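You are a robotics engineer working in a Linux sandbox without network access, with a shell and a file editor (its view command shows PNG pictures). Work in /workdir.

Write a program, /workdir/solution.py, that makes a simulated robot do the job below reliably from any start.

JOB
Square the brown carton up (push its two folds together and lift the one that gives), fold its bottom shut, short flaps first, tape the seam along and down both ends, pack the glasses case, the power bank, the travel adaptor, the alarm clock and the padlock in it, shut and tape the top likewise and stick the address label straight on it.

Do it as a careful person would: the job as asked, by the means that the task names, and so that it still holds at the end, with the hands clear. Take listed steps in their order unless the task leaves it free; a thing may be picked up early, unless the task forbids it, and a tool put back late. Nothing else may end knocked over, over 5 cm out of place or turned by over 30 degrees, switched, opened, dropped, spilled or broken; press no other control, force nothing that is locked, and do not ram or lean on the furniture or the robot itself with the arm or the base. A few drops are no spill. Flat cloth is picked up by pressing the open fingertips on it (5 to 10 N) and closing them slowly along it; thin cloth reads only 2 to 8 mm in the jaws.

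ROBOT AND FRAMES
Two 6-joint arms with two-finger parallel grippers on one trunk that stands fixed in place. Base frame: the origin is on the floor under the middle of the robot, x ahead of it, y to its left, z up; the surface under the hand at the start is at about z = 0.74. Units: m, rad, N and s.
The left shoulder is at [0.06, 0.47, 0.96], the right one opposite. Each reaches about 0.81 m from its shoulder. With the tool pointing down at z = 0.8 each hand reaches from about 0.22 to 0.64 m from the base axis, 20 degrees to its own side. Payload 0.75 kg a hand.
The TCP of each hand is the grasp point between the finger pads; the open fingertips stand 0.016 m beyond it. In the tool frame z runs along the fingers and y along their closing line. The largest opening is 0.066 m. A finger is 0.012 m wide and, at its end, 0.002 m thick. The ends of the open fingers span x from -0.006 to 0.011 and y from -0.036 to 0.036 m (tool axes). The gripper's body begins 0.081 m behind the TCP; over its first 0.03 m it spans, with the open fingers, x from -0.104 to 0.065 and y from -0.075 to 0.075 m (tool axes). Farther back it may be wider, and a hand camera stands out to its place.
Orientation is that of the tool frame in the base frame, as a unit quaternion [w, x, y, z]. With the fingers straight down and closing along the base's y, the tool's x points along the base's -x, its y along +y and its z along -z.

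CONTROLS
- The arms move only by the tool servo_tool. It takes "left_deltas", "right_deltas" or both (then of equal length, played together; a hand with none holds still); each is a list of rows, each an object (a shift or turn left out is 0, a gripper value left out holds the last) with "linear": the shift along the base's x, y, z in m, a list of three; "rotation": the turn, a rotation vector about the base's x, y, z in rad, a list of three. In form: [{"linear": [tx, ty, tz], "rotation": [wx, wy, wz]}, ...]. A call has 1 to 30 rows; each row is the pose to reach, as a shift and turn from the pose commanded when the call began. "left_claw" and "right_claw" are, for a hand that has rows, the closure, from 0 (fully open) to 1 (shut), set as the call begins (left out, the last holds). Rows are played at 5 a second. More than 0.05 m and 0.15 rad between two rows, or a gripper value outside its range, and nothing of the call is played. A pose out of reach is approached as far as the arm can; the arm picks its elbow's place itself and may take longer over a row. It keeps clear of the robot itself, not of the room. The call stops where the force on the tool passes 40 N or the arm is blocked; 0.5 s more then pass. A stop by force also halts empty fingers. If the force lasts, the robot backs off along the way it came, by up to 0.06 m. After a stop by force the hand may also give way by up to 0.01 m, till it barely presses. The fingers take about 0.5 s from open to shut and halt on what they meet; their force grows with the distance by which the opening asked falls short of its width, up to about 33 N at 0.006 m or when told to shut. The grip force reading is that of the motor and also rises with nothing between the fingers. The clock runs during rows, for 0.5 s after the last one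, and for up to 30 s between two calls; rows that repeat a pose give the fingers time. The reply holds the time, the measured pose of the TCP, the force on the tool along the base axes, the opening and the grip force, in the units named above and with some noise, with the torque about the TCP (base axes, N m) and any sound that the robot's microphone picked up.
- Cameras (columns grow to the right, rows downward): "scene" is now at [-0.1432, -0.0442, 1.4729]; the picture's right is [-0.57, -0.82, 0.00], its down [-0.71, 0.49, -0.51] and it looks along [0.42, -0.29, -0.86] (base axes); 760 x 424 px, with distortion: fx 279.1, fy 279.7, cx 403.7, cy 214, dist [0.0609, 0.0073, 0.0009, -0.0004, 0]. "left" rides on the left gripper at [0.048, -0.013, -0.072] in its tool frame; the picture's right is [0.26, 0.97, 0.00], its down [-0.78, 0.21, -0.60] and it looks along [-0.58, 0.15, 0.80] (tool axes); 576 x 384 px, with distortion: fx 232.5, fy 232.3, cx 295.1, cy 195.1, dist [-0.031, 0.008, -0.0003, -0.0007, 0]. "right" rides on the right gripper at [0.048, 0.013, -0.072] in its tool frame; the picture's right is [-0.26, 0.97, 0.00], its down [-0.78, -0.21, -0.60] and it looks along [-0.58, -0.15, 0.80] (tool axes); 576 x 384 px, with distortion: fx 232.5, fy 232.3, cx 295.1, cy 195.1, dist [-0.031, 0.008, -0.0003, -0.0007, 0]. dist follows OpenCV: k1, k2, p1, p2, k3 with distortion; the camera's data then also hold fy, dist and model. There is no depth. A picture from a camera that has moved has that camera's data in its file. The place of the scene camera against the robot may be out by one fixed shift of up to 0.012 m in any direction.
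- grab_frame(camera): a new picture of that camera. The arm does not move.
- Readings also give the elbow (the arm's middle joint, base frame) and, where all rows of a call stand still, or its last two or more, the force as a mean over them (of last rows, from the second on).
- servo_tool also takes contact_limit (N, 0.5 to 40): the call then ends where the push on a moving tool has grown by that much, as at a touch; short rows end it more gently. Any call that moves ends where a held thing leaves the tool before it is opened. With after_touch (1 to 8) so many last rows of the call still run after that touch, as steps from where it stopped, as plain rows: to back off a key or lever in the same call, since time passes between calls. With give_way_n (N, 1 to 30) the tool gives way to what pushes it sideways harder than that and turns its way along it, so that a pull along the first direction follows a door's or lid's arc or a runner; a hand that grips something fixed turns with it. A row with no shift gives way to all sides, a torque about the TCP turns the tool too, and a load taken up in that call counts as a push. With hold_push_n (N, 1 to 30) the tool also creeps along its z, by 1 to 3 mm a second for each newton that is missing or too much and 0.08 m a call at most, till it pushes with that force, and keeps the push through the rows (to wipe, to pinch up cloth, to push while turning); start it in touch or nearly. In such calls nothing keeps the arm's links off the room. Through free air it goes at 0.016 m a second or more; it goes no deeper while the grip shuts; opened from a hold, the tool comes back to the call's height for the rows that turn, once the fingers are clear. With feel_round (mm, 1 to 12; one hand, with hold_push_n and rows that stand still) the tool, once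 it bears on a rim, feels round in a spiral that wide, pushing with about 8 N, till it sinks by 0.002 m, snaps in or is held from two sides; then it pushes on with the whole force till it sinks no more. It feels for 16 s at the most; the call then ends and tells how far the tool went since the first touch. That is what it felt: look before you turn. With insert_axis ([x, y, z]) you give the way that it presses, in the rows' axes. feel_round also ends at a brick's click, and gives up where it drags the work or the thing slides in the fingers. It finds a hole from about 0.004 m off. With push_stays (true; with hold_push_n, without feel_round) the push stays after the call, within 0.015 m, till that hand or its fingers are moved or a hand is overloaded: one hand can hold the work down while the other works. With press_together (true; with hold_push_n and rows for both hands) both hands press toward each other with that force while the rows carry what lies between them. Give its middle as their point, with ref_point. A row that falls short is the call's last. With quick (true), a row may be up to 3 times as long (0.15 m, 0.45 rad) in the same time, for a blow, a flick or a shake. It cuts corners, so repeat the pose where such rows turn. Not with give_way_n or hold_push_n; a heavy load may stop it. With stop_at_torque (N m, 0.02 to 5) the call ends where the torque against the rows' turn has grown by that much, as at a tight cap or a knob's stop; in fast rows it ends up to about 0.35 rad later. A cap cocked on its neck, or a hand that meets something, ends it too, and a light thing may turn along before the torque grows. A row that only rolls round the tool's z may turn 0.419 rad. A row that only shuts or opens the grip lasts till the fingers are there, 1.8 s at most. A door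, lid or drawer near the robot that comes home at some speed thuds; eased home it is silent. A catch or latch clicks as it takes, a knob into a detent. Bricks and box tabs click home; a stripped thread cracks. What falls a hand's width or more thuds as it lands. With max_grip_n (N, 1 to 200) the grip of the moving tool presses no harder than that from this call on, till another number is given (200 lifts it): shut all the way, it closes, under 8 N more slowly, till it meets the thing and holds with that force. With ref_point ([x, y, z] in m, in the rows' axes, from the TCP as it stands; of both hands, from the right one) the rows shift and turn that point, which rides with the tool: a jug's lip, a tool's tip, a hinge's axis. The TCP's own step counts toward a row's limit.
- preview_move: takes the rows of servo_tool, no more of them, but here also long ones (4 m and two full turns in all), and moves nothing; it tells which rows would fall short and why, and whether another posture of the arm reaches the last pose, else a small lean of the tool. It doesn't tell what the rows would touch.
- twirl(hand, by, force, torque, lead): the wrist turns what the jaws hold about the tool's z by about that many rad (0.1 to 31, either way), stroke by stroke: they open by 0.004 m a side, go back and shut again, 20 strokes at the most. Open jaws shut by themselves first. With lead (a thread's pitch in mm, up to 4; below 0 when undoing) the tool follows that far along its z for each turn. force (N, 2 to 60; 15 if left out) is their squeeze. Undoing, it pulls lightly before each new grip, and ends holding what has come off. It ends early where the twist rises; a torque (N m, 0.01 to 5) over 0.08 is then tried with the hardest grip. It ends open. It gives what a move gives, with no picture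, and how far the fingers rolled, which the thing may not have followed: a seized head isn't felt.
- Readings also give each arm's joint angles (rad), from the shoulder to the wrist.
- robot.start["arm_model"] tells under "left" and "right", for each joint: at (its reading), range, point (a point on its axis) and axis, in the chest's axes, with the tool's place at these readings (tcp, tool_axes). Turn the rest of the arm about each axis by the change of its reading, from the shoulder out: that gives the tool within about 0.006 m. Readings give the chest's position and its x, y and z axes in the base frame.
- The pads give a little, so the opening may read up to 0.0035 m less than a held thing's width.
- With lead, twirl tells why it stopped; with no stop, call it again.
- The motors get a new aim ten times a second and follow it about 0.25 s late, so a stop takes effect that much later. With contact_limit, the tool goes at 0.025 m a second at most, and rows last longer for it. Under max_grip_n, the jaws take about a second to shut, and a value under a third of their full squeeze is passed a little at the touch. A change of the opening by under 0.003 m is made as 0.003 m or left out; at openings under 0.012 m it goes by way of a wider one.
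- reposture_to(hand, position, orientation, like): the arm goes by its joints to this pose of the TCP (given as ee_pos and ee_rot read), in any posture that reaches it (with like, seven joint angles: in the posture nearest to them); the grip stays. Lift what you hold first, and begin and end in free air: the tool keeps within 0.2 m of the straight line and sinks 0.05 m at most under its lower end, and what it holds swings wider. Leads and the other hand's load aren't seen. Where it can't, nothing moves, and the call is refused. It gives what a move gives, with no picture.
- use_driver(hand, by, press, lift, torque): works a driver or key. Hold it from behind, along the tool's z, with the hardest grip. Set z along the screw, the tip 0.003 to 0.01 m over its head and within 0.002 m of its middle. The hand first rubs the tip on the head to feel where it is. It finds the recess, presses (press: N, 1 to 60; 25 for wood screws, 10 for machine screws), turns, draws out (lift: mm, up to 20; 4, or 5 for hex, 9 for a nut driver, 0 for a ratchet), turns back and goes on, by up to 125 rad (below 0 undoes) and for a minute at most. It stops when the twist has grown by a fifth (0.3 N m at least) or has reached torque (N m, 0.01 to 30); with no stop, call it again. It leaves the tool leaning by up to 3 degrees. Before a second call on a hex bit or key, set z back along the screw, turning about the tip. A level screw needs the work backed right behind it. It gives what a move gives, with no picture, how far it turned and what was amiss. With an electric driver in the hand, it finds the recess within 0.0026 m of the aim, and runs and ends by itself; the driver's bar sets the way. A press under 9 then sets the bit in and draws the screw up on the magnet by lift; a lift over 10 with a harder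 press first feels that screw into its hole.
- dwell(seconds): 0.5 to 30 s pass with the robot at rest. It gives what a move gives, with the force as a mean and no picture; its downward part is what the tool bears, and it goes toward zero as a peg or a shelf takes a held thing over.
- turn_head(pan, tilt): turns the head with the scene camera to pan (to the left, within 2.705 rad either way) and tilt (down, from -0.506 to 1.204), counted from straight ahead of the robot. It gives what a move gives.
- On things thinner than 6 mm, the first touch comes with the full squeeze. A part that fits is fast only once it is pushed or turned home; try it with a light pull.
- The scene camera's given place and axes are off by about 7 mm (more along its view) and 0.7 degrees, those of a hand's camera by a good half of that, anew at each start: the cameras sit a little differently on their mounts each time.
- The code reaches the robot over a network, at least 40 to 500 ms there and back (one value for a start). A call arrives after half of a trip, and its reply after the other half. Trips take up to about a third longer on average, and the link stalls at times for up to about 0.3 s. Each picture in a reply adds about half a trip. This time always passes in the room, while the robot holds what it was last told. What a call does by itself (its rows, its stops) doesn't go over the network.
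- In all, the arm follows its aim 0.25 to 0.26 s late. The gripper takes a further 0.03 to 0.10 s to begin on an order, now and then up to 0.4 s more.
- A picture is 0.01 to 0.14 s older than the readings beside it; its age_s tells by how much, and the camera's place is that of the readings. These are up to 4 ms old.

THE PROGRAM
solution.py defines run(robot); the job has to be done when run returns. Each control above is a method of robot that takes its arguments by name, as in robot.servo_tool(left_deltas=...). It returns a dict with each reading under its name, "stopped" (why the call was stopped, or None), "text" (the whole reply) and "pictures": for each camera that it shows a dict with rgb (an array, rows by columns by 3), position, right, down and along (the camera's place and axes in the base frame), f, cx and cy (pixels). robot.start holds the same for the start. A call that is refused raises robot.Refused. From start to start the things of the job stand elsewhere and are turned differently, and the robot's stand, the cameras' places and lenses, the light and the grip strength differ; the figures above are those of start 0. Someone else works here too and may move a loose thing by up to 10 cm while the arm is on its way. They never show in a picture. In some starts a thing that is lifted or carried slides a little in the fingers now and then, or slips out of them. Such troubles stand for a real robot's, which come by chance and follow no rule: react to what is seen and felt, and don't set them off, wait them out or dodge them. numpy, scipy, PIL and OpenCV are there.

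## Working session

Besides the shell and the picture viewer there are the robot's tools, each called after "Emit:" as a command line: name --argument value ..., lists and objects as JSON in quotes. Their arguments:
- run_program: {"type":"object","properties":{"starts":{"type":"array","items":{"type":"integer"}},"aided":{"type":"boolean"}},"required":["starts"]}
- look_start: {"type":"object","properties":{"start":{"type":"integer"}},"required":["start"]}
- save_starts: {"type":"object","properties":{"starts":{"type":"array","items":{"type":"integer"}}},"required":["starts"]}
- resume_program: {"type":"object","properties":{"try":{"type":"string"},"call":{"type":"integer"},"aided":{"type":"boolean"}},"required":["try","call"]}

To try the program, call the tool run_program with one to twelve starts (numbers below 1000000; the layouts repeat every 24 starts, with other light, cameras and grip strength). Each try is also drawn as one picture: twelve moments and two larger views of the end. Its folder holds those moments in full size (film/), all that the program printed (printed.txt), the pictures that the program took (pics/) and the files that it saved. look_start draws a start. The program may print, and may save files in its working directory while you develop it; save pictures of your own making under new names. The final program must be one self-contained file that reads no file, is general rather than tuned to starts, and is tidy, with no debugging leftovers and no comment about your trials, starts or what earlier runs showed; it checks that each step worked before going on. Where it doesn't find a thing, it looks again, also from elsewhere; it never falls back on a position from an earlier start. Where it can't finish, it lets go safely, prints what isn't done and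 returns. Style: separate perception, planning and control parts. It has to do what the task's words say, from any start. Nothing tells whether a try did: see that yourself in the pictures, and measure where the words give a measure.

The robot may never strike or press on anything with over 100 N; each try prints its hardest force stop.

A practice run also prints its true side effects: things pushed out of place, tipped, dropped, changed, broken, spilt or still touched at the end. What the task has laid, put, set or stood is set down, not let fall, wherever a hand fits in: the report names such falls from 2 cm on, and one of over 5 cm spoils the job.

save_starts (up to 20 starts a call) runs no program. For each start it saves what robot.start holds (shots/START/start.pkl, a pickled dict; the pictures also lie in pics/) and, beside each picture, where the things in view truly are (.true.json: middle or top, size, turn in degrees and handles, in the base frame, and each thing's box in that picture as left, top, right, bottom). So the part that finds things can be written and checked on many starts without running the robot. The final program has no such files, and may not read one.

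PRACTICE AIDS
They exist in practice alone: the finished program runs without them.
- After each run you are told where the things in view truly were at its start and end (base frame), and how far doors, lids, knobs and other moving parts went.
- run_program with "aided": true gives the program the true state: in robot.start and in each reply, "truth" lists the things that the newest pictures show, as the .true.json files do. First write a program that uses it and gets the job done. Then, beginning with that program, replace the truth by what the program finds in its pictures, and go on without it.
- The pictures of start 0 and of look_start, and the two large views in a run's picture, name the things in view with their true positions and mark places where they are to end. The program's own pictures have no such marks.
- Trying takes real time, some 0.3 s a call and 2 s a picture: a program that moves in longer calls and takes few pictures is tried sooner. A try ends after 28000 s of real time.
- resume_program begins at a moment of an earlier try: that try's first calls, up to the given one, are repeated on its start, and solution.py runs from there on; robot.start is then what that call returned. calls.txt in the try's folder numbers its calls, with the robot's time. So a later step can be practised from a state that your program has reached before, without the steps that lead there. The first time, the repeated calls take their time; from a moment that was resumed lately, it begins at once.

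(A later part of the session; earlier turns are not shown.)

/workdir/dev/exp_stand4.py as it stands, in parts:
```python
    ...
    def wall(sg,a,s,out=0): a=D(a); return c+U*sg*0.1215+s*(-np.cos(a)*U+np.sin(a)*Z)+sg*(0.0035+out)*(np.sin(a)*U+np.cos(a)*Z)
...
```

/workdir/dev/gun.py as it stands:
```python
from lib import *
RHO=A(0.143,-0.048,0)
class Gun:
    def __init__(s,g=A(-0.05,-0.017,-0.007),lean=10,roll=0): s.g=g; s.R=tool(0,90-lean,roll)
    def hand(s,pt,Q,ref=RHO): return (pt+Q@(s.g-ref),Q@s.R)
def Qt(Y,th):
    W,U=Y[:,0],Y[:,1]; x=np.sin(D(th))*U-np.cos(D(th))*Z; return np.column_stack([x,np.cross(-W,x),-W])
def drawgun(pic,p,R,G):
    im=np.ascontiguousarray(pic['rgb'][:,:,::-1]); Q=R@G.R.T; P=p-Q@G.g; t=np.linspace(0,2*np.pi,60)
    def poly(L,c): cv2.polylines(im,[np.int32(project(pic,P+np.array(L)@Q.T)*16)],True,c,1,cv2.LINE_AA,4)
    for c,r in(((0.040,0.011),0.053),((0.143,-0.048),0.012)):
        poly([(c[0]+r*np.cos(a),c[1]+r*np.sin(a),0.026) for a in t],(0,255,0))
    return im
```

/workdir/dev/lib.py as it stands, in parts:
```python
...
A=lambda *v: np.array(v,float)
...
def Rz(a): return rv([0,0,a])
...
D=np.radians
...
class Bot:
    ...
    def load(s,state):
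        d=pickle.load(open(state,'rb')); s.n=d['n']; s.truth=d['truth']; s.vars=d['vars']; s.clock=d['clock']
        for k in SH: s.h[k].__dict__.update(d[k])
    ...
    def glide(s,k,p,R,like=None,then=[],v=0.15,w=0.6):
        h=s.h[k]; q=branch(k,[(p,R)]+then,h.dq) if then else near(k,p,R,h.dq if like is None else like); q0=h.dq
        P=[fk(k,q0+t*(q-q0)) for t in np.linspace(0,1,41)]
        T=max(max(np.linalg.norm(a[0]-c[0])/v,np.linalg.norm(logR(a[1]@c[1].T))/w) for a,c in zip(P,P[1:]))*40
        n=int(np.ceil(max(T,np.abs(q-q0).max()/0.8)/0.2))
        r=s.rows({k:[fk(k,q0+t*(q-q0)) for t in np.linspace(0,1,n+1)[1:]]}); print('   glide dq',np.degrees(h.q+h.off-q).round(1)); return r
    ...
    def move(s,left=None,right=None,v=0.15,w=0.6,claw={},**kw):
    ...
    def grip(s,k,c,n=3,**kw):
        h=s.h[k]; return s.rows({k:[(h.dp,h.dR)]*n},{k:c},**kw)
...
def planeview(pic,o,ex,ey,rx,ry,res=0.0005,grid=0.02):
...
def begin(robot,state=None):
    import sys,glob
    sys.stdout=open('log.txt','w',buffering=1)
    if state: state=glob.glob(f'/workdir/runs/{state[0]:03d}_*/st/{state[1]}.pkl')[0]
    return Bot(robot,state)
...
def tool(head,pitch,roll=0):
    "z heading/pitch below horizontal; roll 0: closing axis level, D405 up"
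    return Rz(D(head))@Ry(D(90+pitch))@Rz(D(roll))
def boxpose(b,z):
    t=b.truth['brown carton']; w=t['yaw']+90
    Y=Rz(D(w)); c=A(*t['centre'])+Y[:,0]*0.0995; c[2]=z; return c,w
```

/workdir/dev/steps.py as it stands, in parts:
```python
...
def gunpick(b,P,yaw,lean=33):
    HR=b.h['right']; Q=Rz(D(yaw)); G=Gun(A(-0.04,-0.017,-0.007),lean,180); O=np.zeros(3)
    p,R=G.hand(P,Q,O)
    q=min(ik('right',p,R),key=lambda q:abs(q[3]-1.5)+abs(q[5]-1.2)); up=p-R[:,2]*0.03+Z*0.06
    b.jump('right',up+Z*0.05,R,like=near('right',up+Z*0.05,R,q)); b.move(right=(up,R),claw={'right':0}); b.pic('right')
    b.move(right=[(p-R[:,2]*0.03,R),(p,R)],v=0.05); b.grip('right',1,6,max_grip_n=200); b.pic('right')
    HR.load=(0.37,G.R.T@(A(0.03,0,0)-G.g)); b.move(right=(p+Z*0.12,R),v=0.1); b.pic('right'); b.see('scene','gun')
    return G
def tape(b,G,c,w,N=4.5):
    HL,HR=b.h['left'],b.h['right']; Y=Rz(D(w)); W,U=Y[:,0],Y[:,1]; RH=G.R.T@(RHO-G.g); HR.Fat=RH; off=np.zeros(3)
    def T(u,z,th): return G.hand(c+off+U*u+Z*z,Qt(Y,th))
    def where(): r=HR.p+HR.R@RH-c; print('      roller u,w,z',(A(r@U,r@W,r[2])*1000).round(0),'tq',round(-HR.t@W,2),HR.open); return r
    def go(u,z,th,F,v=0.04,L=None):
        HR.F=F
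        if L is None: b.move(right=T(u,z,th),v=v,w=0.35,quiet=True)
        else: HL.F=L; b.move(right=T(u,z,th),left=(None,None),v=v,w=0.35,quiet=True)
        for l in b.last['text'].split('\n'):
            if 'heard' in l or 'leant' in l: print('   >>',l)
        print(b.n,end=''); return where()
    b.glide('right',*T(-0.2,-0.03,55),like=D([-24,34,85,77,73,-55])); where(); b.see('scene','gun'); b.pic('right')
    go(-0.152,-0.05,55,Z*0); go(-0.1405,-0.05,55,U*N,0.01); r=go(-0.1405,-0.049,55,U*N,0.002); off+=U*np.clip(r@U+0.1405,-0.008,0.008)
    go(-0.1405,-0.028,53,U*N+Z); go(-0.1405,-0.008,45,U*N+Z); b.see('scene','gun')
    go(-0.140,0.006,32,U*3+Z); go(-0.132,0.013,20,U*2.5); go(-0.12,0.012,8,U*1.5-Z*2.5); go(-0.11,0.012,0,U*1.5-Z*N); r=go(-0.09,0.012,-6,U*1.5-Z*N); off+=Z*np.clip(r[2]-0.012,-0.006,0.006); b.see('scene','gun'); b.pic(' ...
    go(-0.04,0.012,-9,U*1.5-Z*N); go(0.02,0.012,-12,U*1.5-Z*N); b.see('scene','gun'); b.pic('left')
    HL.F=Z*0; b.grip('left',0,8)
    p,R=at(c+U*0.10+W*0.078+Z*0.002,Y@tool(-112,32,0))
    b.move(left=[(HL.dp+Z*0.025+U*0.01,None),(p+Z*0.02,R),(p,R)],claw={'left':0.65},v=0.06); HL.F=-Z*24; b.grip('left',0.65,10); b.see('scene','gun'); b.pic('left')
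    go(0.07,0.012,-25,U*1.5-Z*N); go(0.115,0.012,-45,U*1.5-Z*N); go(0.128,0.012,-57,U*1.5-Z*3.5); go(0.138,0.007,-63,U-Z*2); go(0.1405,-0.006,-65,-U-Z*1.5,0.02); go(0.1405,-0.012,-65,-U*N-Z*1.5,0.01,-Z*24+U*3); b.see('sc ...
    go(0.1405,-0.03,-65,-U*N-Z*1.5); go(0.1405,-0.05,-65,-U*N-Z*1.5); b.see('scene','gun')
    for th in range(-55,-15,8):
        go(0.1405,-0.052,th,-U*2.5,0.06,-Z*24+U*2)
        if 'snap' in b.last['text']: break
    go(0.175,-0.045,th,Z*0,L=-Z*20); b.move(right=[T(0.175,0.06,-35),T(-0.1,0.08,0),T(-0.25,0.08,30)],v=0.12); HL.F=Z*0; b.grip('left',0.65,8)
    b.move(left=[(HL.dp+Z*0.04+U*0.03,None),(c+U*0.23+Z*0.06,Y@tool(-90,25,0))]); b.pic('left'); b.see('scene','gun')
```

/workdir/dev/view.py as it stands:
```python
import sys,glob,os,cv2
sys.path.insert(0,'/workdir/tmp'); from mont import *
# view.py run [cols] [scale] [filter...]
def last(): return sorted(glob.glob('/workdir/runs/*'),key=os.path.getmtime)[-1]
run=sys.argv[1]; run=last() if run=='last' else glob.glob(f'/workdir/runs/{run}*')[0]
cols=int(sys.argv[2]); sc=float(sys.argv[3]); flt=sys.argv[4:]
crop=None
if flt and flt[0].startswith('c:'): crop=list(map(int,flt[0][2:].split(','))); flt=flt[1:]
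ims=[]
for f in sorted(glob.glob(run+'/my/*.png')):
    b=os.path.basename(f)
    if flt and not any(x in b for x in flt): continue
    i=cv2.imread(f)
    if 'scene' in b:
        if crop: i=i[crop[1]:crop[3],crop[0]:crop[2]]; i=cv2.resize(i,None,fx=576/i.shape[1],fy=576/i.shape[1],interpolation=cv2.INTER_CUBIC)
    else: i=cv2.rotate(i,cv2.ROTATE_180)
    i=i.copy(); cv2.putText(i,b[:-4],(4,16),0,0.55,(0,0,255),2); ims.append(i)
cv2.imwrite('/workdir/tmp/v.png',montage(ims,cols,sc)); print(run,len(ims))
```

Emit:
resume_program --try "044_start14" --call 197 --aided true

```text
start 14: the program crashed; ended at 347 s after 39 calls; force stops 0; side effects: post carton back bottom is still touched; post gun is still touched; picture: runs/064_start14/film.png
truly, at the start (base frame, m): brown carton middle [0.497, -0.145, 0.742], turned -90.0 degrees; glasses case middle [0.437, 0.213, 0.757], turned -2.0 degrees; brown carton inside top [0.455, -0.145, 0.841], turned -90.0 degrees; power bank middle [0.427, 0.128, 0.751], turned 3.0 degrees; travel adaptor middle [0.559, 0.03, 0.759], turned -88.0 degrees; alarm clock middle [0.487, 0.043, 0.752], turned -95.0 degrees; padlock middle [0.41, 0.307, 0.749], turned -45.0 degrees; address label middle [0.63, 0.168, 0.815], turned -90.0 degrees; brown carton left bottom flap middle [0.403, -0.117, 0.749], turned to 0.0 degrees (shut 90.0, open 0.0); brown carton front bottom flap middle [0.399, -0.145, 0.742], turned to 0.0 degrees (shut 90.0, open 0.0); label feeder middle [0.648, 0.168, 0.777], turned -90.0 degrees; brown carton left wall middle [0.497, -0.117, 0.749], turned to 2.0 degrees (shut 90.0, open 0.0); brown carton back bottom flap middle [0.399, -0.34, 0.752], turned to 0.0 degrees (shut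 90.0, open 0.0); brown carton right bottom flap middle [0.403, -0.368, 0.745], turned to -0.0 degrees (shut 90.0, open 0.0)
truly, at the end (base frame, m): brown carton middle [0.36, -0.257, 0.886], turned -67.0 degrees; glasses case middle [0.437, 0.213, 0.757], turned -2.0 degrees; brown carton inside top [0.452, -0.217, 0.929], turned -67.0 degrees; power bank middle [0.432, 0.134, 0.751], turned 4.0 degrees; travel adaptor middle [0.545, 0.079, 0.759], turned -137.0 degrees; alarm clock middle [0.5, 0.343, 0.752], turned -95.0 degrees; padlock middle [0.41, 0.307, 0.749], turned -45.0 degrees; address label middle [0.63, 0.168, 0.815], turned -90.0 degrees; red tape gun middle [0.37, -0.056, 1.084], turned -67.0 degrees; brown carton left bottom flap middle [0.421, -0.146, 0.931], turned to 90.0 degrees (shut 90.0, open 0.0); brown carton left wall middle [0.401, -0.101, 0.886], turned to 90.0 degrees (shut 90.0, open 0.0); brown carton back bottom flap middle [0.497, -0.197, 0.934], turned to 90.2 degrees (shut 90.0, open 0.0); brown carton back wall middle [0.543, -0.178, 0.886], turned to 90.0 degrees (shut 90.0, open 0.0); brown carton front bottom flap middle [0.406, -0.237, 0.934], turned to 90.2 degrees (shut 90.0, open 0.0); brown carton left top flap middle [0.401, -0.101, 0.793], turned to -0.0 degrees (shut 90.0, open 0.0); brown carton right bottom flap middle [0.482, -0.288, 0.931], turned to 90.0 degrees (shut 90.0, open 0.0)
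truly, parts that move: brown carton left bottom flap turns from 90 (shut) to 0 (open) degrees: 0 at the start, 0 to 90 on the way, 90 at the end; brown carton front bottom flap turns from 90 (shut) to 0 (open) degrees: 0 at the start, 0 to 90.2 on the way, 90.2 at the end; brown carton left wall turns from 90 (shut) to 0 (open) degrees: 2 at the start, 2 to 90.1 on the way, 90 at the end; brown carton back bottom flap turns from 90 (shut) to 0 (open) degrees: 0 at the start, 0 to 90.2 on the way, 90.2 at the end; brown carton right bottom flap turns from 90 (shut) to 0 (open) degrees: -0 at the start, -0 to 90 on the way, 90 at the end; brown carton left top flap turns from 90 (shut) to 0 (open) degrees: -0 at the start, -0 to -0 on the way, -0 at the end; brown carton front top flap turns from 90 (shut) to 0 (open) degrees: 3.6 at the start, 2.3 to 4.4 on the way, 2.3 at the end; brown carton right wall turns from 90 (shut) to 0 (open) degrees: 90.1 at the start, 90 to 90.1 on the way, 90 at the end
Traceback (most recent call last):
  File "solution.py", line 10, in run
    tape(b,G,c,w)
    ~~~~^^^^^^^^^
  File "/workdir/dev/steps.py", line 73, in tape
    go(0.07,0.012,-25,U*1.5-Z*N); go(0.115,0.012,-45,U*1.5-Z*N); go(0.128,0.012,-57,U*1.5-Z*3.5); go(0.138,0.007,-63,U-Z*2); go(0.1405,-0.006,-65,-U-Z*1.5,0.02); go(0.1405,-0.012,-65,-U*N-Z*1.5,0.01,-Z*24+U*3); b.see('scene','gun')
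                                                                 ~~^^^^^^^^^^^^^^^^^^^^^^^^^^^^^
  File "/workdir/dev/steps.py", line 60, in go
    if L is None: b.move(right=T(u,z,th),v=v,w=0.35,quiet=True)
                  ~~~~~~^^^^^^^^^^^^^^^^^^^^^^^^^^^^^^^^^^^^^^^
  File "/workdir/dev/lib.py", line 173, in move
    return s.rows(paths,claw,**kw)
           ~~~~~~^^^^^^^^^^^^^^^^^
  File "/workdir/dev/lib.py", line 142, in rows
    h=s.h[k]; v=[fk(k,s.aim(k,A(*p),R)) for p,R in (v+[v[-1]]*(n-len(v)))[i:i+30]]
                      ~~~~~^^^^^^^^^^^
  File "/workdir/dev/lib.py", line 115, in aim
    h=s.h[k]; q=near(k,p,R,h.dq) if q is None else q
                ~~~~^^^^^^^^^^^^
  File "/workdir/dev/lib.py", line 61, in near
    if not s: raise ValueError(f'no ik {h} {p} {R[:,2]}')
              ^^^^^^^^^^^^^^^^^^^^^^^^^^^^^^^^^^^^^^^^^^^
ValueError: no ik right [0.3509 0.0289 1.0735] [ 0.8512 -0.3263 -0.411 ]
```

```bash
cd /workdir; dev/log 90 | sed -E 's/ T .*\| / T /' | cut -c1-140
```

```text
/workdir/runs/064_start14/
[198 t=279.9] l p=[0.401 -0.13 0.952] err=[0.7 2.9 -2.9] rerr=[0.7 -0.2 -0.4] f=[-8.3 19.1 15.] op=0.0657 g=0.2
[199 t=281.7] l p=[0.401 -0.13 0.952] err=[0.8 3. -2.7] rerr=[1. -0.1 -0.4] f=[-8.3 12.3 17.2] op=0.0657 g=0.1
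 T carton [0.357, -0.258, 0.886] yaw -67.0 tilt 90
[0.4486 -0.2191 0.9363] 23.0
[201 t=284.9] jump r p=[0.457 -0.592 0.898] err=[0.4 0.1 0.8] rerr=[-0.2 -0.1 0.4] f=[0.5 -0.4 4.3] op=0.066 g=0.0
[202 t=286.4] r p=[0.457 -0.592 0.848] err=[0.6 -0.5 1.2] rerr=[-0.1 -0.2 0.2] f=[0.2 0. 4.3] op=0.066 g=0.0
[204 t=289.5] r p=[0.472 -0.591 0.761] err=[-0.9 -0.9 -0.5] rerr=[-0.1 -0. 0.1] f=[-5.2 0.6 4.5] op=0.066 g=0.0
[205 t=291.9] r p=[0.473 -0.591 0.761] err=[0.5 -0.6 -0.5] rerr=[-0.2 -0.2 0.1] f=[-4.2 0.9 2.6] op=0.022 g=21.0
[207 t=294.4] r p=[0.473 -0.591 0.881] err=[-0. -0.6 -1.5] rerr=[-0.2 -0. -0.3] f=[1.1 -0.8 -12.9] op=0.022 g=21.1
 T carton [0.357, -0.258, 0.886] yaw -67.0 tilt 90; gun [0.513, -0.573, 0.878] yaw 5.0 tilt 16
tilt {'name': 'red tape gun', 'centre': [0.513, -0.573, 0.878], 'size': [0.307, 0.125, 0.058], 'yaw': 5.0, 'tilt': 16, 'foot_top_z': [0.808,
[210 t=301.8] r p=[0.598 -0.554 0.987] err=[-0.6 0.7 1.2] rerr=[-0.2 -0. -0.] f=[-13.1 8.2 -4.2] op=0.022 g=20.9
 glide dq [0.1 -0.4 0.2 -0.1 -0.1 0.1]
 roller u,w,z [-199. -0. -29.] tq 0.44 0.022
 T carton [0.357, -0.258, 0.886] yaw -67.0 tilt 90; gun [0.577, -0.539, 0.948] yaw 113.0 tilt 90
213 roller u,w,z [-152. -2. -52.] tq 0.2 0.022
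 >> heard: rip
214 roller u,w,z [-139. -2. -48.] tq 0.39 0.022
215 roller u,w,z [-139. -2. -48.] tq 0.43 0.022
 >> heard: rip
216 roller u,w,z [-138. -0. -25.] tq 0.57 0.022
 >> heard: rip
217 roller u,w,z [-136. -2. -6.] tq 0.29 0.022
 T carton [0.357, -0.258, 0.886] yaw -67.0 tilt 90; gun [0.549, -0.476, 0.992] yaw 113.0 tilt 90
219 roller u,w,z [-127. 2. 10.] tq -0.13 0.022
220 roller u,w,z [-118. 1. 14.] tq -0.14 0.022
221 roller u,w,z [-111. -0. 12.] tq -0.33 0.022
 >> heard: rip
222 roller u,w,z [-102. -0. 12.] tq -0.34 0.022
 >> heard: rip
223 roller u,w,z [-83. 0. 11.] tq -0.21 0.022
 T carton [0.357, -0.258, 0.886] yaw -67.0 tilt 90; gun [0.49, -0.335, 1.093] yaw -65.0 tilt 90
 >> heard: rip, rip
226 roller u,w,z [-33. 1. 12.] tq -0.21 0.022
 >> heard: rip, rip
227 roller u,w,z [28. 2. 11.] tq -0.17 0.022
 T carton [0.357, -0.258, 0.886] yaw -67.0 tilt 90; gun [0.442, -0.217, 1.096] yaw -66.0 tilt 90
[230 t=332.5] l p=[0.402 -0.133 0.955] err=[2. 0.4 0.8] rerr=[0.2 -0.2 -0.1] f=[-9.2 15.3 -1.2] op=0.066 g=0.1
[231 t=335.8] l p=[0.483 -0.084 0.955] err=[1.4 1.3 4.9] rerr=[-0.1 -0.4 0.1] f=[2.4 -2.2 3.7] op=0.0232 g=0.0
[232 t=338.6] l p=[0.482 -0.084 0.951] err=[0.5 0.5 1.] rerr=[-0.5 -0.2 -0.2] f=[2.1 -3.2 27.3] op=0.0232 g=0.0
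 T carton [0.359, -0.258, 0.886] yaw -67.0 tilt 90; gun [0.442, -0.217, 1.096] yaw -66.0 tilt 90
 >> heard: rip, rip
235 roller u,w,z [79. 1. 11.] tq -0.08 0.022
 >> heard: rip, rip
236 roller u,w,z [121. -0. 11.] tq 0.2 0.022
                      ~~~~~^^^^^^^^^^^
  File "/workdir/dev/lib.py", line 115, in aim
    h=s.h[k]; q=near(k,p,R,h.dq) if q is None else q
                ~~~~^^^^^^^^^^^^
  File "/workdir/dev/lib.py", line 61, in near
    if not s: raise ValueError(f'no ik {h} {p} {R[:,2]}')
              ^^^^^^^^^^^^^^^^^^^^^^^^^^^^^^^^^^^^^^^^^^^
ValueError: no ik right [0.3509 0.0289 1.0735] [ 0.8512 -0.3263 -0.411 ]
```

```bash
cd /workdir
python3 - <<'E'
s=open('dev/steps.py').read()
s=s.replace("G=Gun(A(-0.04,-0.017,-0.007),lean,180)","G=Gun(A(-0.037,-0.017,-0.007),lean,180)").replace("lean=33","lean=44").replace("p,R=at(c+U*0.10+W*0.078+Z*0.002,Y@tool(-112,32,0))","p,R=at(c+U*0.108+W*0.078+Z*0.002,Y@tool(-112,28,0))")
s=s.replace("go(0.128,0.012,-57,","go(0.128,0.012,-55,").replace("0.007,-63","0.007,-60").replace(",-65,",",-62,").replace("range(-55,-15,8)","range(-52,-15,7)")
open('dev/steps.py','w').write(s)
E
cat > solution.py <<'E'
import sys; sys.path.insert(0,'/workdir/dev')
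from steps import *
def run(robot):
    b=begin(robot,(44,197)); HL,HR=b.h['left'],b.h['right']
    HL.F=-Z*16-A(0,6,0); b.move(left=(HL.dp-A(0.012,0.07,0),Rz(D(6))@HL.dR),v=0.03); HL.F=-Z*20; b.grip('left',0,5); b.see()
    c,w=boxpose(b,0.9363); print(c,w)
    G=gunpick(b,A(0.511,-0.57,0.769),5)
    t=b.truth.get('red tape gun',{'tilt':0}); print('tilt',t['tilt'])
    G=Gun(G.g,44+t['tilt'],180)
    tape(b,G,c,w)
E
BOX="dict(centre=[0.347,-0.28,0.886],yaw=-64)" dev/dry
```

```text
limit call 197 left [ 1.06  0.74  1.06 -3.04 -0.64  3.05]
joint jump call 197 left [ 1.04  0.71  1.04 -3.04 -0.61  3.  ] [ 1.07  0.76  1.02  0.09  0.63 -0.06]
joint jump call 254 left [ 0.96  0.32  1.75  1.75  0.23 -1.86] [ 1.05  0.22  1.86  2.58  0.12 -2.57]
dry ok
```

```bash
cd /workdir; sed -i 's/A(0.012,0.07,0),Rz(D(6))/A(0.015,0.075,0),Rz(D(2))/' solution.py; BOX="dict(centre=[0.345,-0.283,0.886],yaw=-66)" dev/dry
```

```text
limit call 197 left [ 1.08  0.82  0.91 -3.04 -0.7   3.06]
joint jump call 197 left [ 1.06  0.79  0.9  -3.05 -0.68  3.01] [ 1.09  0.84  0.87  0.09  0.7  -0.07]
dry ok
```

```bash
cd /workdir; python3 - <<'E'
s=open('solution.py').read()
s=s.replace("HL.F=-Z*16-A(0,6,0); b.move(left=(HL.dp-A(0.015,0.075,0),Rz(D(2))@HL.dR),v=0.03)","HL.F=-Z*16-A(0,6,0); b.move(left=(HL.dp-A(0.015,0.08,0),Rz(D(-1))@HL.dR),v=0.03)")
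open('solution.py','w').write(s)
E
BOX="dict(centre=[0.345,-0.288,0.886],yaw=-67)" dev/dry
```

```text
dry ok
```

Emit:
resume_program --try "044_start14" --call 197 --aided true

```text
start 14: the program ran to its end; ended at 378 s after 58 calls; force stops 0; side effects: post gun is still touched; picture: runs/065_start14/film.png
truly, at the start (base frame, m): brown carton middle [0.497, -0.145, 0.742], turned -90.0 degrees; glasses case middle [0.437, 0.213, 0.757], turned -2.0 degrees; brown carton inside top [0.455, -0.145, 0.841], turned -90.0 degrees; power bank middle [0.427, 0.128, 0.751], turned 3.0 degrees; travel adaptor middle [0.559, 0.03, 0.759], turned -88.0 degrees; alarm clock middle [0.487, 0.043, 0.752], turned -95.0 degrees; padlock middle [0.41, 0.307, 0.749], turned -45.0 degrees; address label middle [0.63, 0.168, 0.815], turned -90.0 degrees; brown carton left bottom flap middle [0.403, -0.117, 0.749], turned to 0.0 degrees (shut 90.0, open 0.0); brown carton front bottom flap middle [0.399, -0.145, 0.742], turned to 0.0 degrees (shut 90.0, open 0.0); label feeder middle [0.648, 0.168, 0.777], turned -90.0 degrees; brown carton left wall middle [0.497, -0.117, 0.749], turned to 2.0 degrees (shut 90.0, open 0.0); brown carton back bottom flap middle [0.399, -0.34, 0.752], turned to 0.0 degrees (shut 90.0, open 0.0); brown carton right bottom flap middle [0.403, -0.368, 0.745], turned to -0.0 degrees (shut 90.0, open 0.0)
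truly, at the end (base frame, m): brown carton middle [0.356, -0.282, 0.886], turned -67.0 degrees; glasses case middle [0.437, 0.213, 0.757], turned -2.0 degrees; brown carton inside top [0.448, -0.244, 0.929], turned -67.0 degrees; power bank middle [0.432, 0.134, 0.751], turned 4.0 degrees; alarm clock middle [0.5, 0.343, 0.752], turned -95.0 degrees; padlock middle [0.41, 0.307, 0.749], turned -45.0 degrees; address label middle [0.63, 0.168, 0.815], turned -90.0 degrees; red tape gun middle [0.574, -0.587, 1.113], turned 112.0 degrees; brown carton left wall middle [0.398, -0.127, 0.886], turned to 90.0 degrees (shut 90.0, open 0.0); brown carton left bottom flap middle [0.418, -0.172, 0.931], turned to 90.0 degrees (shut 90.0, open 0.0); brown carton left top flap middle [0.398, -0.127, 0.793], turned to -0.0 degrees (shut 90.0, open 0.0); brown carton front bottom flap middle [0.402, -0.263, 0.934], turned to 90.2 degrees (shut 90.0, open 0.0); brown carton back bottom flap middle [0.494, -0.224, 0.934], turned to 90.2 degrees (shut 90.0, open 0.0); brown carton back wall middle [0.539, -0.205, 0.886], turned to 90.0 degrees (shut 90.0, open 0.0); brown carton front top flap middle [0.357, -0.282, 0.789], turned to 0.4 degrees (shut 90.0, open 0.0); label feeder middle [0.648, 0.168, 0.777], turned -90.0 degrees
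truly, parts that move: brown carton left bottom flap turns from 90 (shut) to 0 (open) degrees: 0 at the start, 0 to 90 on the way, 90 at the end; brown carton front bottom flap turns from 90 (shut) to 0 (open) degrees: 0 at the start, 0 to 90.2 on the way, 90.2 at the end; brown carton left wall turns from 90 (shut) to 0 (open) degrees: 2 at the start, 2 to 90.1 on the way, 90 at the end; brown carton back bottom flap turns from 90 (shut) to 0 (open) degrees: 0 at the start, 0 to 90.3 on the way, 90.2 at the end; brown carton right bottom flap turns from 90 (shut) to 0 (open) degrees: -0 at the start, -0 to 90 on the way, 90 at the end; brown carton left top flap turns from 90 (shut) to 0 (open) degrees: -0 at the start, -0 to -0 on the way, -0 at the end; brown carton front top flap turns from 90 (shut) to 0 (open) degrees: 3.6 at the start, 0.4 to 10.5 on the way, 0.4 at the end; brown carton right wall turns from 90 (shut) to 0 (open) degrees: 90.1 at the start, 90 to 90.1 on the way, 90 at the end
```

```bash
cd /workdir; dev/log 90 | sed -E 's/ T .*\| / T /' | cut -c1-120 | grep -v "^\[20"; python3 dev/view.py last 3 0.8 c:330,60,620,280 _left 244 247 25
```

```text
/workdir/runs/065_start14/
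[198 t=280.9] l p=[0.39 -0.159 0.95] err=[4.8 3.9 -4.] rerr=[1. -0.4 -0.2] f=[-7.4 19.8 14.] op=0.0657 g=0.2
[199 t=282.8] l p=[0.39 -0.159 0.951] err=[4.8 4.3 -3.8] rerr=[1.1 -0.3 -0.1] f=[-8.5 15. 16.2] op=0.0657 g=0.1
 T carton [0.345, -0.286, 0.885] yaw -67.0 tilt 90
[0.4366 -0.2471 0.9363] 23.0
 T carton [0.345, -0.286, 0.885] yaw -67.0 tilt 90; gun [0.512, -0.571, 0.885] yaw 5.0 tilt 6
tilt 6
[210 t=301.6] r p=[0.586 -0.58 0.986] err=[0.2 0.9 1.4] rerr=[-0.2 -0.2 0.2] f=[-13.8 8.1 -4.1] op=0.022 g=21.2
 glide dq [0.1 -0.1 -0.2 -0.1 0.1 -0.]
 roller u,w,z [-200. 0. -29.] tq 0.2 0.022
 T carton [0.345, -0.286, 0.885] yaw -67.0 tilt 90; gun [0.568, -0.567, 0.948] yaw 113.0 tilt 90
213 roller u,w,z [-151. -1. -51.] tq 0.13 0.022
 >> heard: rip
214 roller u,w,z [-139. -2. -48.] tq 0.42 0.022
215 roller u,w,z [-139. -2. -48.] tq 0.43 0.022
 >> heard: rip
216 roller u,w,z [-139. -1. -24.] tq 0.28 0.022
 >> heard: rip
217 roller u,w,z [-138. -3. -6.] tq 0.31 0.022
 T carton [0.345, -0.286, 0.885] yaw -67.0 tilt 90; gun [0.538, -0.505, 0.992] yaw 113.0 tilt 90
219 roller u,w,z [-125. 0. 10.] tq -0.19 0.022
220 roller u,w,z [-119. 0. 13.] tq -0.19 0.022
221 roller u,w,z [-111. 0. 11.] tq -0.34 0.022
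222 roller u,w,z [-104. -1. 11.] tq -0.27 0.022
 >> heard: rip
223 roller u,w,z [-83. -0. 10.] tq -0.24 0.022
 T carton [0.345, -0.286, 0.885] yaw -67.0 tilt 90; gun [0.48, -0.362, 1.093] yaw -67.0 tilt 90
 >> heard: rip, rip
226 roller u,w,z [-36. 1. 10.] tq -0.14 0.022
 >> heard: rip, rip
227 roller u,w,z [28. 1. 10.] tq -0.24 0.022
 T carton [0.345, -0.286, 0.885] yaw -67.0 tilt 90; gun [0.432, -0.245, 1.096] yaw -67.0 tilt 90
[230 t=332.5] l p=[0.387 -0.163 0.956] err=[1.7 -0.1 1.1] rerr=[0.2 -0.2 0.] f=[-11. 18.5 -3.] op=0.066 g=0.0
[231 t=336.0] l p=[0.468 -0.104 0.952] err=[1.5 1.1 3.3] rerr=[-0.2 -0.3 -0.1] f=[1.7 -2.1 3.3] op=0.0232 g=0.2
[232 t=338.8] l p=[0.467 -0.104 0.95] err=[0.6 0.5 0.9] rerr=[-0.5 -0.1 -0.3] f=[2.2 -2.2 27.3] op=0.0232 g=0.1
 T carton [0.354, -0.283, 0.886] yaw -67.0 tilt 90; gun [0.432, -0.244, 1.097] yaw -66.0 tilt 90
 >> heard: rip, rip
235 roller u,w,z [77. 1. 10.] tq -0.11 0.022
236 roller u,w,z [120. 1. 10.] tq 0.11 0.022
237 roller u,w,z [140. -2. 0.] tq -0.46 0.022
238 roller u,w,z [145. -1. -1.] tq -0.46 0.022
239 roller u,w,z [142. 0. -10.] tq -0.44 0.022
240 roller u,w,z [140. -2. -13.] tq -0.35 0.022
 T carton [0.358, -0.282, 0.886] yaw -67.0 tilt 90; gun [0.338, -0.03, 1.034] yaw -68.0 tilt 90
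242 roller u,w,z [139. -2. -30.] tq -0.41 0.022
243 roller u,w,z [139. -3. -52.] tq -0.47 0.022
 T carton [0.359, -0.281, 0.886] yaw -67.0 tilt 90; gun [0.338, -0.03, 0.994] yaw -68.0 tilt 90
245 roller u,w,z [138. -1. -53.] tq -0.24 0.022
246 roller u,w,z [137. -1. -52.] tq -0.22 0.022
247 roller u,w,z [139. -1. -53.] tq -0.19 0.022
 >> heard: snap
248 roller u,w,z [142. -2. -52.] tq -0.23 0.022
249 roller u,w,z [177. 1. -46.] tq -0.24 0.022
[250 t=371.3] r p=[0.575 -0.562 1.16] err=[-1.6 -2.6 1.] rerr=[-0.3 -0.3 -0.3] f=[-14.5 7.1 -12.8] op=0.022 g=21.4
[251 t=372.3] r p=[0.585 -0.583 1.156] err=[-1.2 -1.7 1.] rerr=[-0.3 -0.1 -0.6] f=[-16.1 8.7 -13.1] op=0.022 g=20.7
[252 t=374.8] l p=[0.467 -0.105 0.951] err=[1. 0.3 1.5] rerr=[-0.3 0.1 0.3] f=[-2.8 2.5 2.6] op=0.0232 g=0.0
[253 t=377.0] l p=[0.348 -0.036 0.997] err=[1.2 -0.7 0.5] rerr=[0. -0.3 -0.2] f=[7.3 -10.1 -3.7] op=0.0232 g=0.0
 T carton [0.356, -0.282, 0.886] yaw -67.0 tilt 90; gun [0.574, -0.587, 1.113] yaw 112.0 tilt 90
/workdir/runs/065_start14 6
```

View /workdir/tmp/v.png

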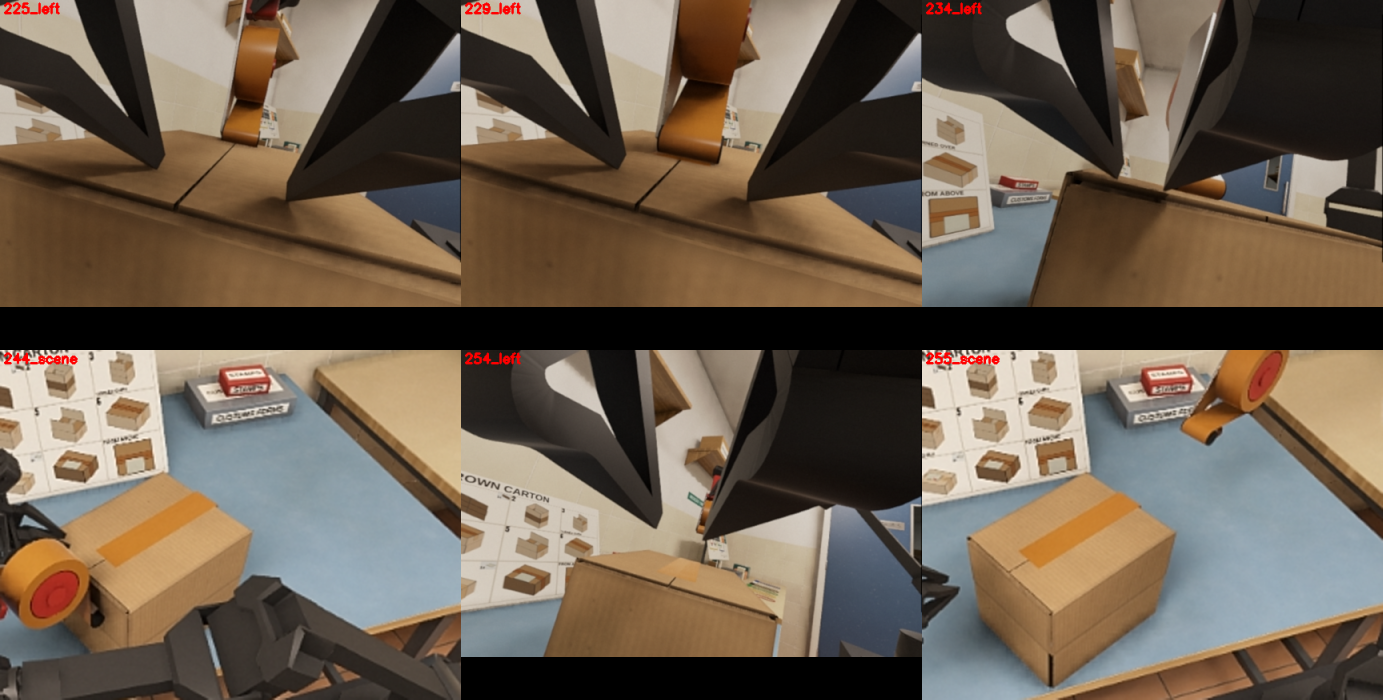

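```bash
cd /workdir
python3 - <<'E'
s=open('dev/steps.py').read()
s=s.replace("def tape(b,G,c,w,N=4.5):","def tape(b,G,c,w,N=6.5,skip=False):")
i=s.index("    b.glide('right',*T(-0.2"); j=s.index("    go(0.07,0.012,-25"); k=s.index("    for th in range(-52")
s=s[:i]+"    if not skip:\n"+''.join('    '+l+'\n' for l in s[i:j].splitlines())+'''    go(0.06,0.012,-25,U*1.5-Z*N); go(0.10,0.012,-46,U*1.5-Z*N); go(0.12,0.012,-56,U-Z*N); go(0.131,0.011,-60,-Z*N*0.8,0.02); go(0.1405,-0.002,-62,-U*2-Z*3,0.02,-Z*24+U*2)
    r=go(0.1405,-0.007,-62,-U*N-Z*2,0.006,-Z*24+U*4); off+=U*np.clip(r@U-0.1405,-0.008,0.008); b.see('scene','gun')
    go(0.1405,-0.03,-62,-U*N-Z*1.5); go(0.1405,-0.05,-62,-U*N-Z*1.5); b.see('scene','gun')
'''+s[k:].replace("range(-52,-15,7)","range(-45,-15,7)").replace("-U*2.5,0.06","-U*3.5,0.06")
open('dev/steps.py','w').write(s)
E
cat > solution.py <<'E'
import sys; sys.path.insert(0,'/workdir/dev')
from steps import *
def run(robot):
    b=begin(robot,(65,234)); HL,HR=b.h['left'],b.h['right']
    G=Gun(A(-0.037,-0.017,-0.007),50,180)
    tape(b,G,A(0.4416,-0.245,0.9345),23,skip=True)
E
dev/dry
```

```text
dry ok
```

Emit:
resume_program --try "065_start14" --call 234 --aided true

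```text
start 14: the program ran to its end; ended at 377 s after 19 calls; force stops 0; side effects: post gun is still touched; picture: runs/066_start14/film.png
truly, at the start (base frame, m): brown carton middle [0.497, -0.145, 0.742], turned -90.0 degrees; glasses case middle [0.437, 0.213, 0.757], turned -2.0 degrees; brown carton inside top [0.455, -0.145, 0.841], turned -90.0 degrees; power bank middle [0.427, 0.128, 0.751], turned 3.0 degrees; travel adaptor middle [0.559, 0.03, 0.759], turned -88.0 degrees; alarm clock middle [0.487, 0.043, 0.752], turned -95.0 degrees; padlock middle [0.41, 0.307, 0.749], turned -45.0 degrees; address label middle [0.63, 0.168, 0.815], turned -90.0 degrees; brown carton left bottom flap middle [0.403, -0.117, 0.749], turned to 0.0 degrees (shut 90.0, open 0.0); brown carton front bottom flap middle [0.399, -0.145, 0.742], turned to 0.0 degrees (shut 90.0, open 0.0); label feeder middle [0.648, 0.168, 0.777], turned -90.0 degrees; brown carton left wall middle [0.497, -0.117, 0.749], turned to 2.0 degrees (shut 90.0, open 0.0); brown carton back bottom flap middle [0.399, -0.34, 0.752], turned to 0.0 degrees (shut 90.0, open 0.0); brown carton right bottom flap middle [0.403, -0.368, 0.745], turned to -0.0 degrees (shut 90.0, open 0.0)
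truly, at the end (base frame, m): brown carton middle [0.357, -0.282, 0.886], turned -67.0 degrees; glasses case middle [0.437, 0.213, 0.757], turned -2.0 degrees; brown carton inside top [0.448, -0.243, 0.929], turned -67.0 degrees; power bank middle [0.432, 0.134, 0.751], turned 4.0 degrees; alarm clock middle [0.5, 0.343, 0.752], turned -95.0 degrees; padlock middle [0.41, 0.307, 0.749], turned -45.0 degrees; address label middle [0.63, 0.168, 0.815], turned -90.0 degrees; red tape gun middle [0.579, -0.588, 1.111], turned 112.0 degrees; brown carton left wall middle [0.399, -0.127, 0.886], turned to 90.0 degrees (shut 90.0, open 0.0); brown carton left bottom flap middle [0.418, -0.172, 0.931], turned to 90.0 degrees (shut 90.0, open 0.0); brown carton left top flap middle [0.399, -0.127, 0.793], turned to -0.0 degrees (shut 90.0, open 0.0); brown carton front bottom flap middle [0.402, -0.263, 0.934], turned to 90.2 degrees (shut 90.0, open 0.0); brown carton back bottom flap middle [0.494, -0.224, 0.934], turned to 90.2 degrees (shut 90.0, open 0.0); brown carton back wall middle [0.54, -0.205, 0.886], turned to 90.0 degrees (shut 90.0, open 0.0); brown carton front top flap middle [0.357, -0.282, 0.789], turned to 0.4 degrees (shut 90.0, open 0.0); label feeder middle [0.648, 0.168, 0.777], turned -90.0 degrees
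truly, parts that move: brown carton left bottom flap turns from 90 (shut) to 0 (open) degrees: 0 at the start, 0 to 90 on the way, 90 at the end; brown carton front bottom flap turns from 90 (shut) to 0 (open) degrees: 0 at the start, 0 to 90.2 on the way, 90.2 at the end; brown carton left wall turns from 90 (shut) to 0 (open) degrees: 2 at the start, 2 to 90.1 on the way, 90 at the end; brown carton back bottom flap turns from 90 (shut) to 0 (open) degrees: 0 at the start, 0 to 90.3 on the way, 90.2 at the end; brown carton right bottom flap turns from 90 (shut) to 0 (open) degrees: -0 at the start, -0 to 90 on the way, 90 at the end; brown carton left top flap turns from 90 (shut) to 0 (open) degrees: -0 at the start, -0 to -0 on the way, -0 at the end; brown carton front top flap turns from 90 (shut) to 0 (open) degrees: 3.6 at the start, -0.4 to 10.5 on the way, 0.4 at the end; brown carton right wall turns from 90 (shut) to 0 (open) degrees: 90.1 at the start, 90 to 90.1 on the way, 90 at the end
```

```bash
cd /workdir; dev/log 90 | sed -E 's/ T .*\| / T /' | cut -c1-120 | grep -v "^\[2"; python3 dev/view.py last 2 0.8 c:330,60,620,280 
```

```text
/workdir/runs/066_start14/
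 >> heard: rip, rip
235 roller u,w,z [64. 2. 12.] tq 0.03 0.022
 >> heard: rip
236 roller u,w,z [105. 1. 10.] tq 0.22 0.022
237 roller u,w,z [123. 1. 9.] tq 0.35 0.022
238 roller u,w,z [141. -2. 1.] tq -0.45 0.022
239 roller u,w,z [141. -1. -8.] tq -0.47 0.022
240 roller u,w,z [138. -3. -11.] tq -0.71 0.0223
 T carton [0.36, -0.281, 0.886] yaw -67.0 tilt 90; gun [0.343, -0.029, 1.033] yaw -68.0 tilt 89
242 roller u,w,z [135. -4. -31.] tq -0.5 0.0226
243 roller u,w,z [133. -4. -49.] tq -0.45 0.0226
 T carton [0.362, -0.28, 0.886] yaw -67.0 tilt 90; gun [0.344, -0.033, 0.993] yaw -68.0 tilt 89
245 roller u,w,z [130. 0. -49.] tq -0.2 0.0229
 >> heard: snap
246 roller u,w,z [132. -0. -50.] tq -0.26 0.0229
247 roller u,w,z [174. 0. -45.] tq -0.27 0.0229
 T carton [0.357, -0.282, 0.886] yaw -67.0 tilt 90; gun [0.579, -0.588, 1.111] yaw 112.0 tilt 91
/workdir/runs/066_start14 4
```

View /workdir/tmp/v.png

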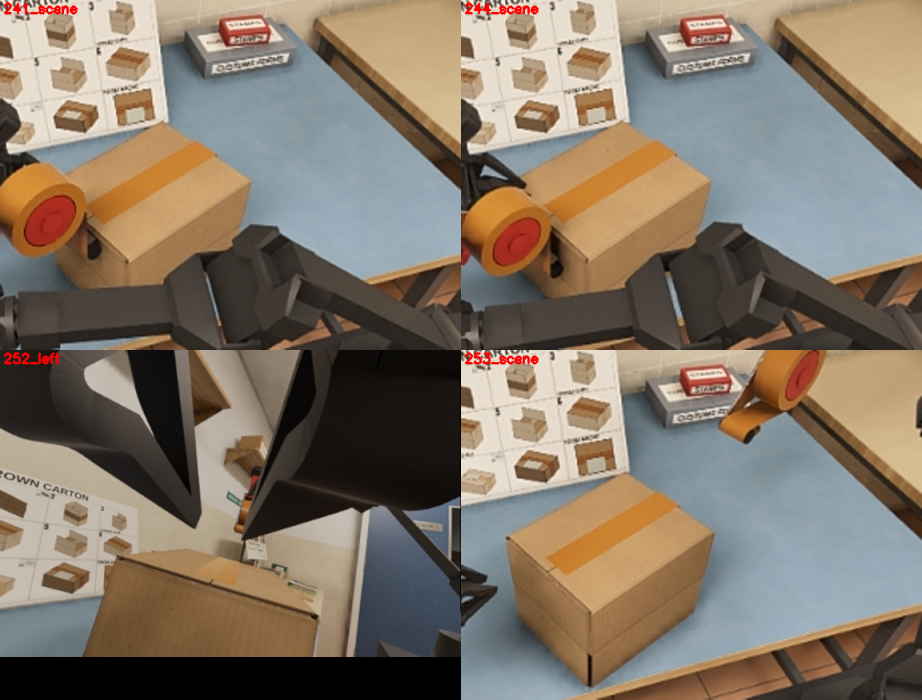

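```bash
cd /workdir; cat > tmp/an4.py <<'E'
import sys,glob; sys.path.insert(0,'/workdir/dev')
from lib import *
ims=[]
for f in ('065*/my/255_scene','066*/my/253_scene'):
    d=pickle.load(open(glob.glob(f'runs/{f}.pkl')[0],'rb')); t=[x for x in d['truth'] if x['name']=='brown carton'][0]; Y=Rz(D(t['yaw']+90)); c=A(*t['centre'])+Y[:,0]*0.0995; c[2]=0.9363
    ims.append(planeview(d['pic'],c,-Y[:,1],-Y[:,0],(-0.16,0.16),(-0.06,0.06),0.0005,0.02))
o=np.vstack(ims); ex=[]
for f in ('066*/my/241_scene','066*/my/244_scene'):
    i=cv2.imread(glob.glob(f'runs/{f}.png')[0]); ex.append(cv2.resize(i[170:250,360:440],(320,320),interpolation=cv2.INTER_CUBIC))
cv2.imwrite('tmp/v.png',np.vstack([o,np.hstack(ex)]))
E
python3 tmp/an4.py
```

```text
(no output)
```

View /workdir/tmp/v.png

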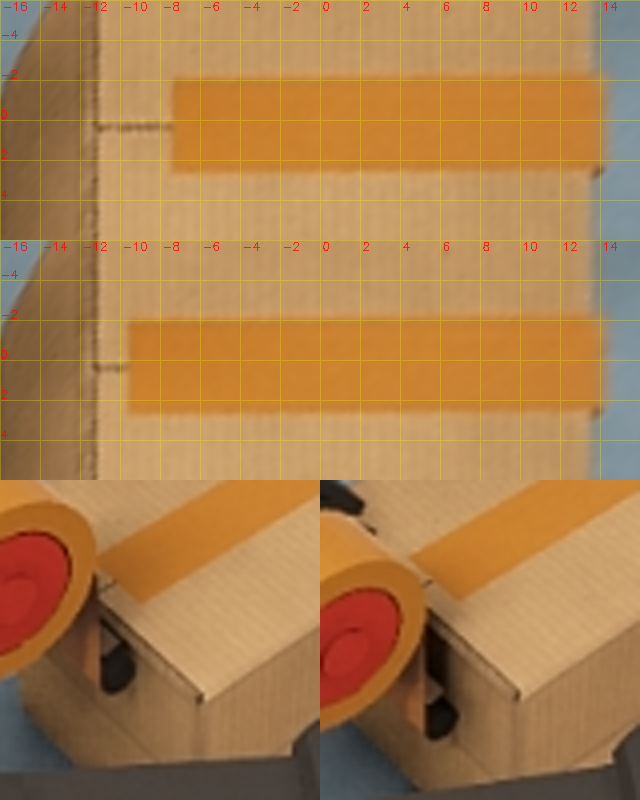

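```bash
cd /workdir
python3 - <<'E'
s=open('dev/steps.py').read()
j=s.index("    go(0.06,0.012,-25"); k=s.index("    for th in range(-45")
s=s[:j]+'''    go(0.06,0.012,-18,U*1.5-Z*N,0.025); go(0.09,0.012,-26,U*1.5-Z*N,0.025); go(0.117,0.012,-33,U-Z*N,0.02)
    go(0.12,0.012,-45,-Z*2); go(0.136,0.012,-60,Z*0); go(0.143,-0.002,-63,Z*0,0.02,-Z*24+U*2); go(0.141,-0.012,-63,-U*2,0.02,-Z*24+U*4)
    for f in (5,7,9,11,13):
        go(0.1405,-0.012-f*0.0001,-63,-U*f-Z*1.5,0.0004)
        if 'rip' in b.last['text']: break
    b.see('scene','gun')
    for z in (-0.024,-0.036,-0.048,-0.058): go(0.1405,z,-63,-U*(f+2)-Z*1.5,0.02)
    b.see('scene','gun')
'''+s[k:]
open('dev/steps.py','w').write(s)
E
dev/dry
```

```text
dry ok
```

Emit:
resume_program --try "065_start14" --call 234 --aided true

```text
start 14: the program ran to its end; ended at 390 s after 26 calls; force stops 0; side effects: post gun is still touched; picture: runs/067_start14/film.png
truly, at the start (base frame, m): brown carton middle [0.497, -0.145, 0.742], turned -90.0 degrees; glasses case middle [0.437, 0.213, 0.757], turned -2.0 degrees; brown carton inside top [0.455, -0.145, 0.841], turned -90.0 degrees; power bank middle [0.427, 0.128, 0.751], turned 3.0 degrees; travel adaptor middle [0.559, 0.03, 0.759], turned -88.0 degrees; alarm clock middle [0.487, 0.043, 0.752], turned -95.0 degrees; padlock middle [0.41, 0.307, 0.749], turned -45.0 degrees; address label middle [0.63, 0.168, 0.815], turned -90.0 degrees; brown carton left bottom flap middle [0.403, -0.117, 0.749], turned to 0.0 degrees (shut 90.0, open 0.0); brown carton front bottom flap middle [0.399, -0.145, 0.742], turned to 0.0 degrees (shut 90.0, open 0.0); label feeder middle [0.648, 0.168, 0.777], turned -90.0 degrees; brown carton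 left wall middle [0.497, -0.117, 0.749], turned to 2.0 degrees (shut 90.0, open 0.0); brown carton back bottom flap middle [0.399, -0.34, 0.752], turned to 0.0 degrees (shut 90.0, open 0.0); brown carton right bottom flap middle [0.403, -0.368, 0.745], turned to -0.0 degrees (shut 90.0, open 0.0)
truly, at the end (base frame, m): brown carton middle [0.356, -0.283, 0.886], turned -67.0 degrees; glasses case middle [0.437, 0.213, 0.757], turned -2.0 degrees; brown carton inside top [0.447, -0.244, 0.929], turned -67.0 degrees; power bank middle [0.432, 0.134, 0.751], turned 4.0 degrees; alarm clock middle [0.5, 0.343, 0.752], turned -95.0 degrees; padlock middle [0.41, 0.307, 0.749], turned -45.0 degrees; address label middle [0.63, 0.168, 0.815], turned -90.0 degrees; red tape gun middle [0.579, -0.584, 1.112], turned 113.0 degrees; brown carton left wall middle [0.398, -0.127, 0.886], turned to 90.0 degrees (shut 90.0, open 0.0); brown carton left bottom flap middle [0.417, -0.173, 0.931], turned to 90.0 degrees (shut 90.0, open 0.0); brown carton left top flap middle [0.398, -0.127, 0.793], turned to -0.0 degrees (shut 90.0, open 0.0); brown carton front bottom flap middle [0.401, -0.263, 0.934], turned to 90.2 degrees (shut 90.0, open 0.0); brown carton back bottom flap middle [0.493, -0.224, 0.934], turned to 90.2 degrees (shut 90.0, open 0.0); brown carton back wall middle [0.538, -0.205, 0.886], turned to 90.0 degrees (shut 90.0, open 0.0); brown carton front top flap middle [0.356, -0.283, 0.789], turned to 0.5 degrees (shut 90.0, open 0.0); label feeder middle [0.648, 0.168, 0.777], turned -90.0 degrees
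truly, parts that move: brown carton left bottom flap turns from 90 (shut) to 0 (open) degrees: 0 at the start, 0 to 90 on the way, 90 at the end; brown carton front bottom flap turns from 90 (shut) to 0 (open) degrees: 0 at the start, 0 to 90.2 on the way, 90.2 at the end; brown carton left wall turns from 90 (shut) to 0 (open) degrees: 2 at the start, 2 to 90 on the way, 90 at the end; brown carton back bottom flap turns from 90 (shut) to 0 (open) degrees: 0 at the start, 0 to 90.2 on the way, 90.2 at the end; brown carton right bottom flap turns from 90 (shut) to 0 (open) degrees: -0 at the start, -0 to -0 on the way, -0 at the end; brown carton back wall turns from 90 (shut) to 0 (open) degrees: 90 at the start, 90 to 90 on the way, 90 at the end; brown carton left top flap turns from 90 (shut) to 0 (open) degrees: -0 at the start, -0 to -0 on the way, -0 at the end; brown carton front top flap turns from 90 (shut) to 0 (open) degrees: 5.2 at the start, -0.6 to 5.2 on the way, 0.5 at the end
```

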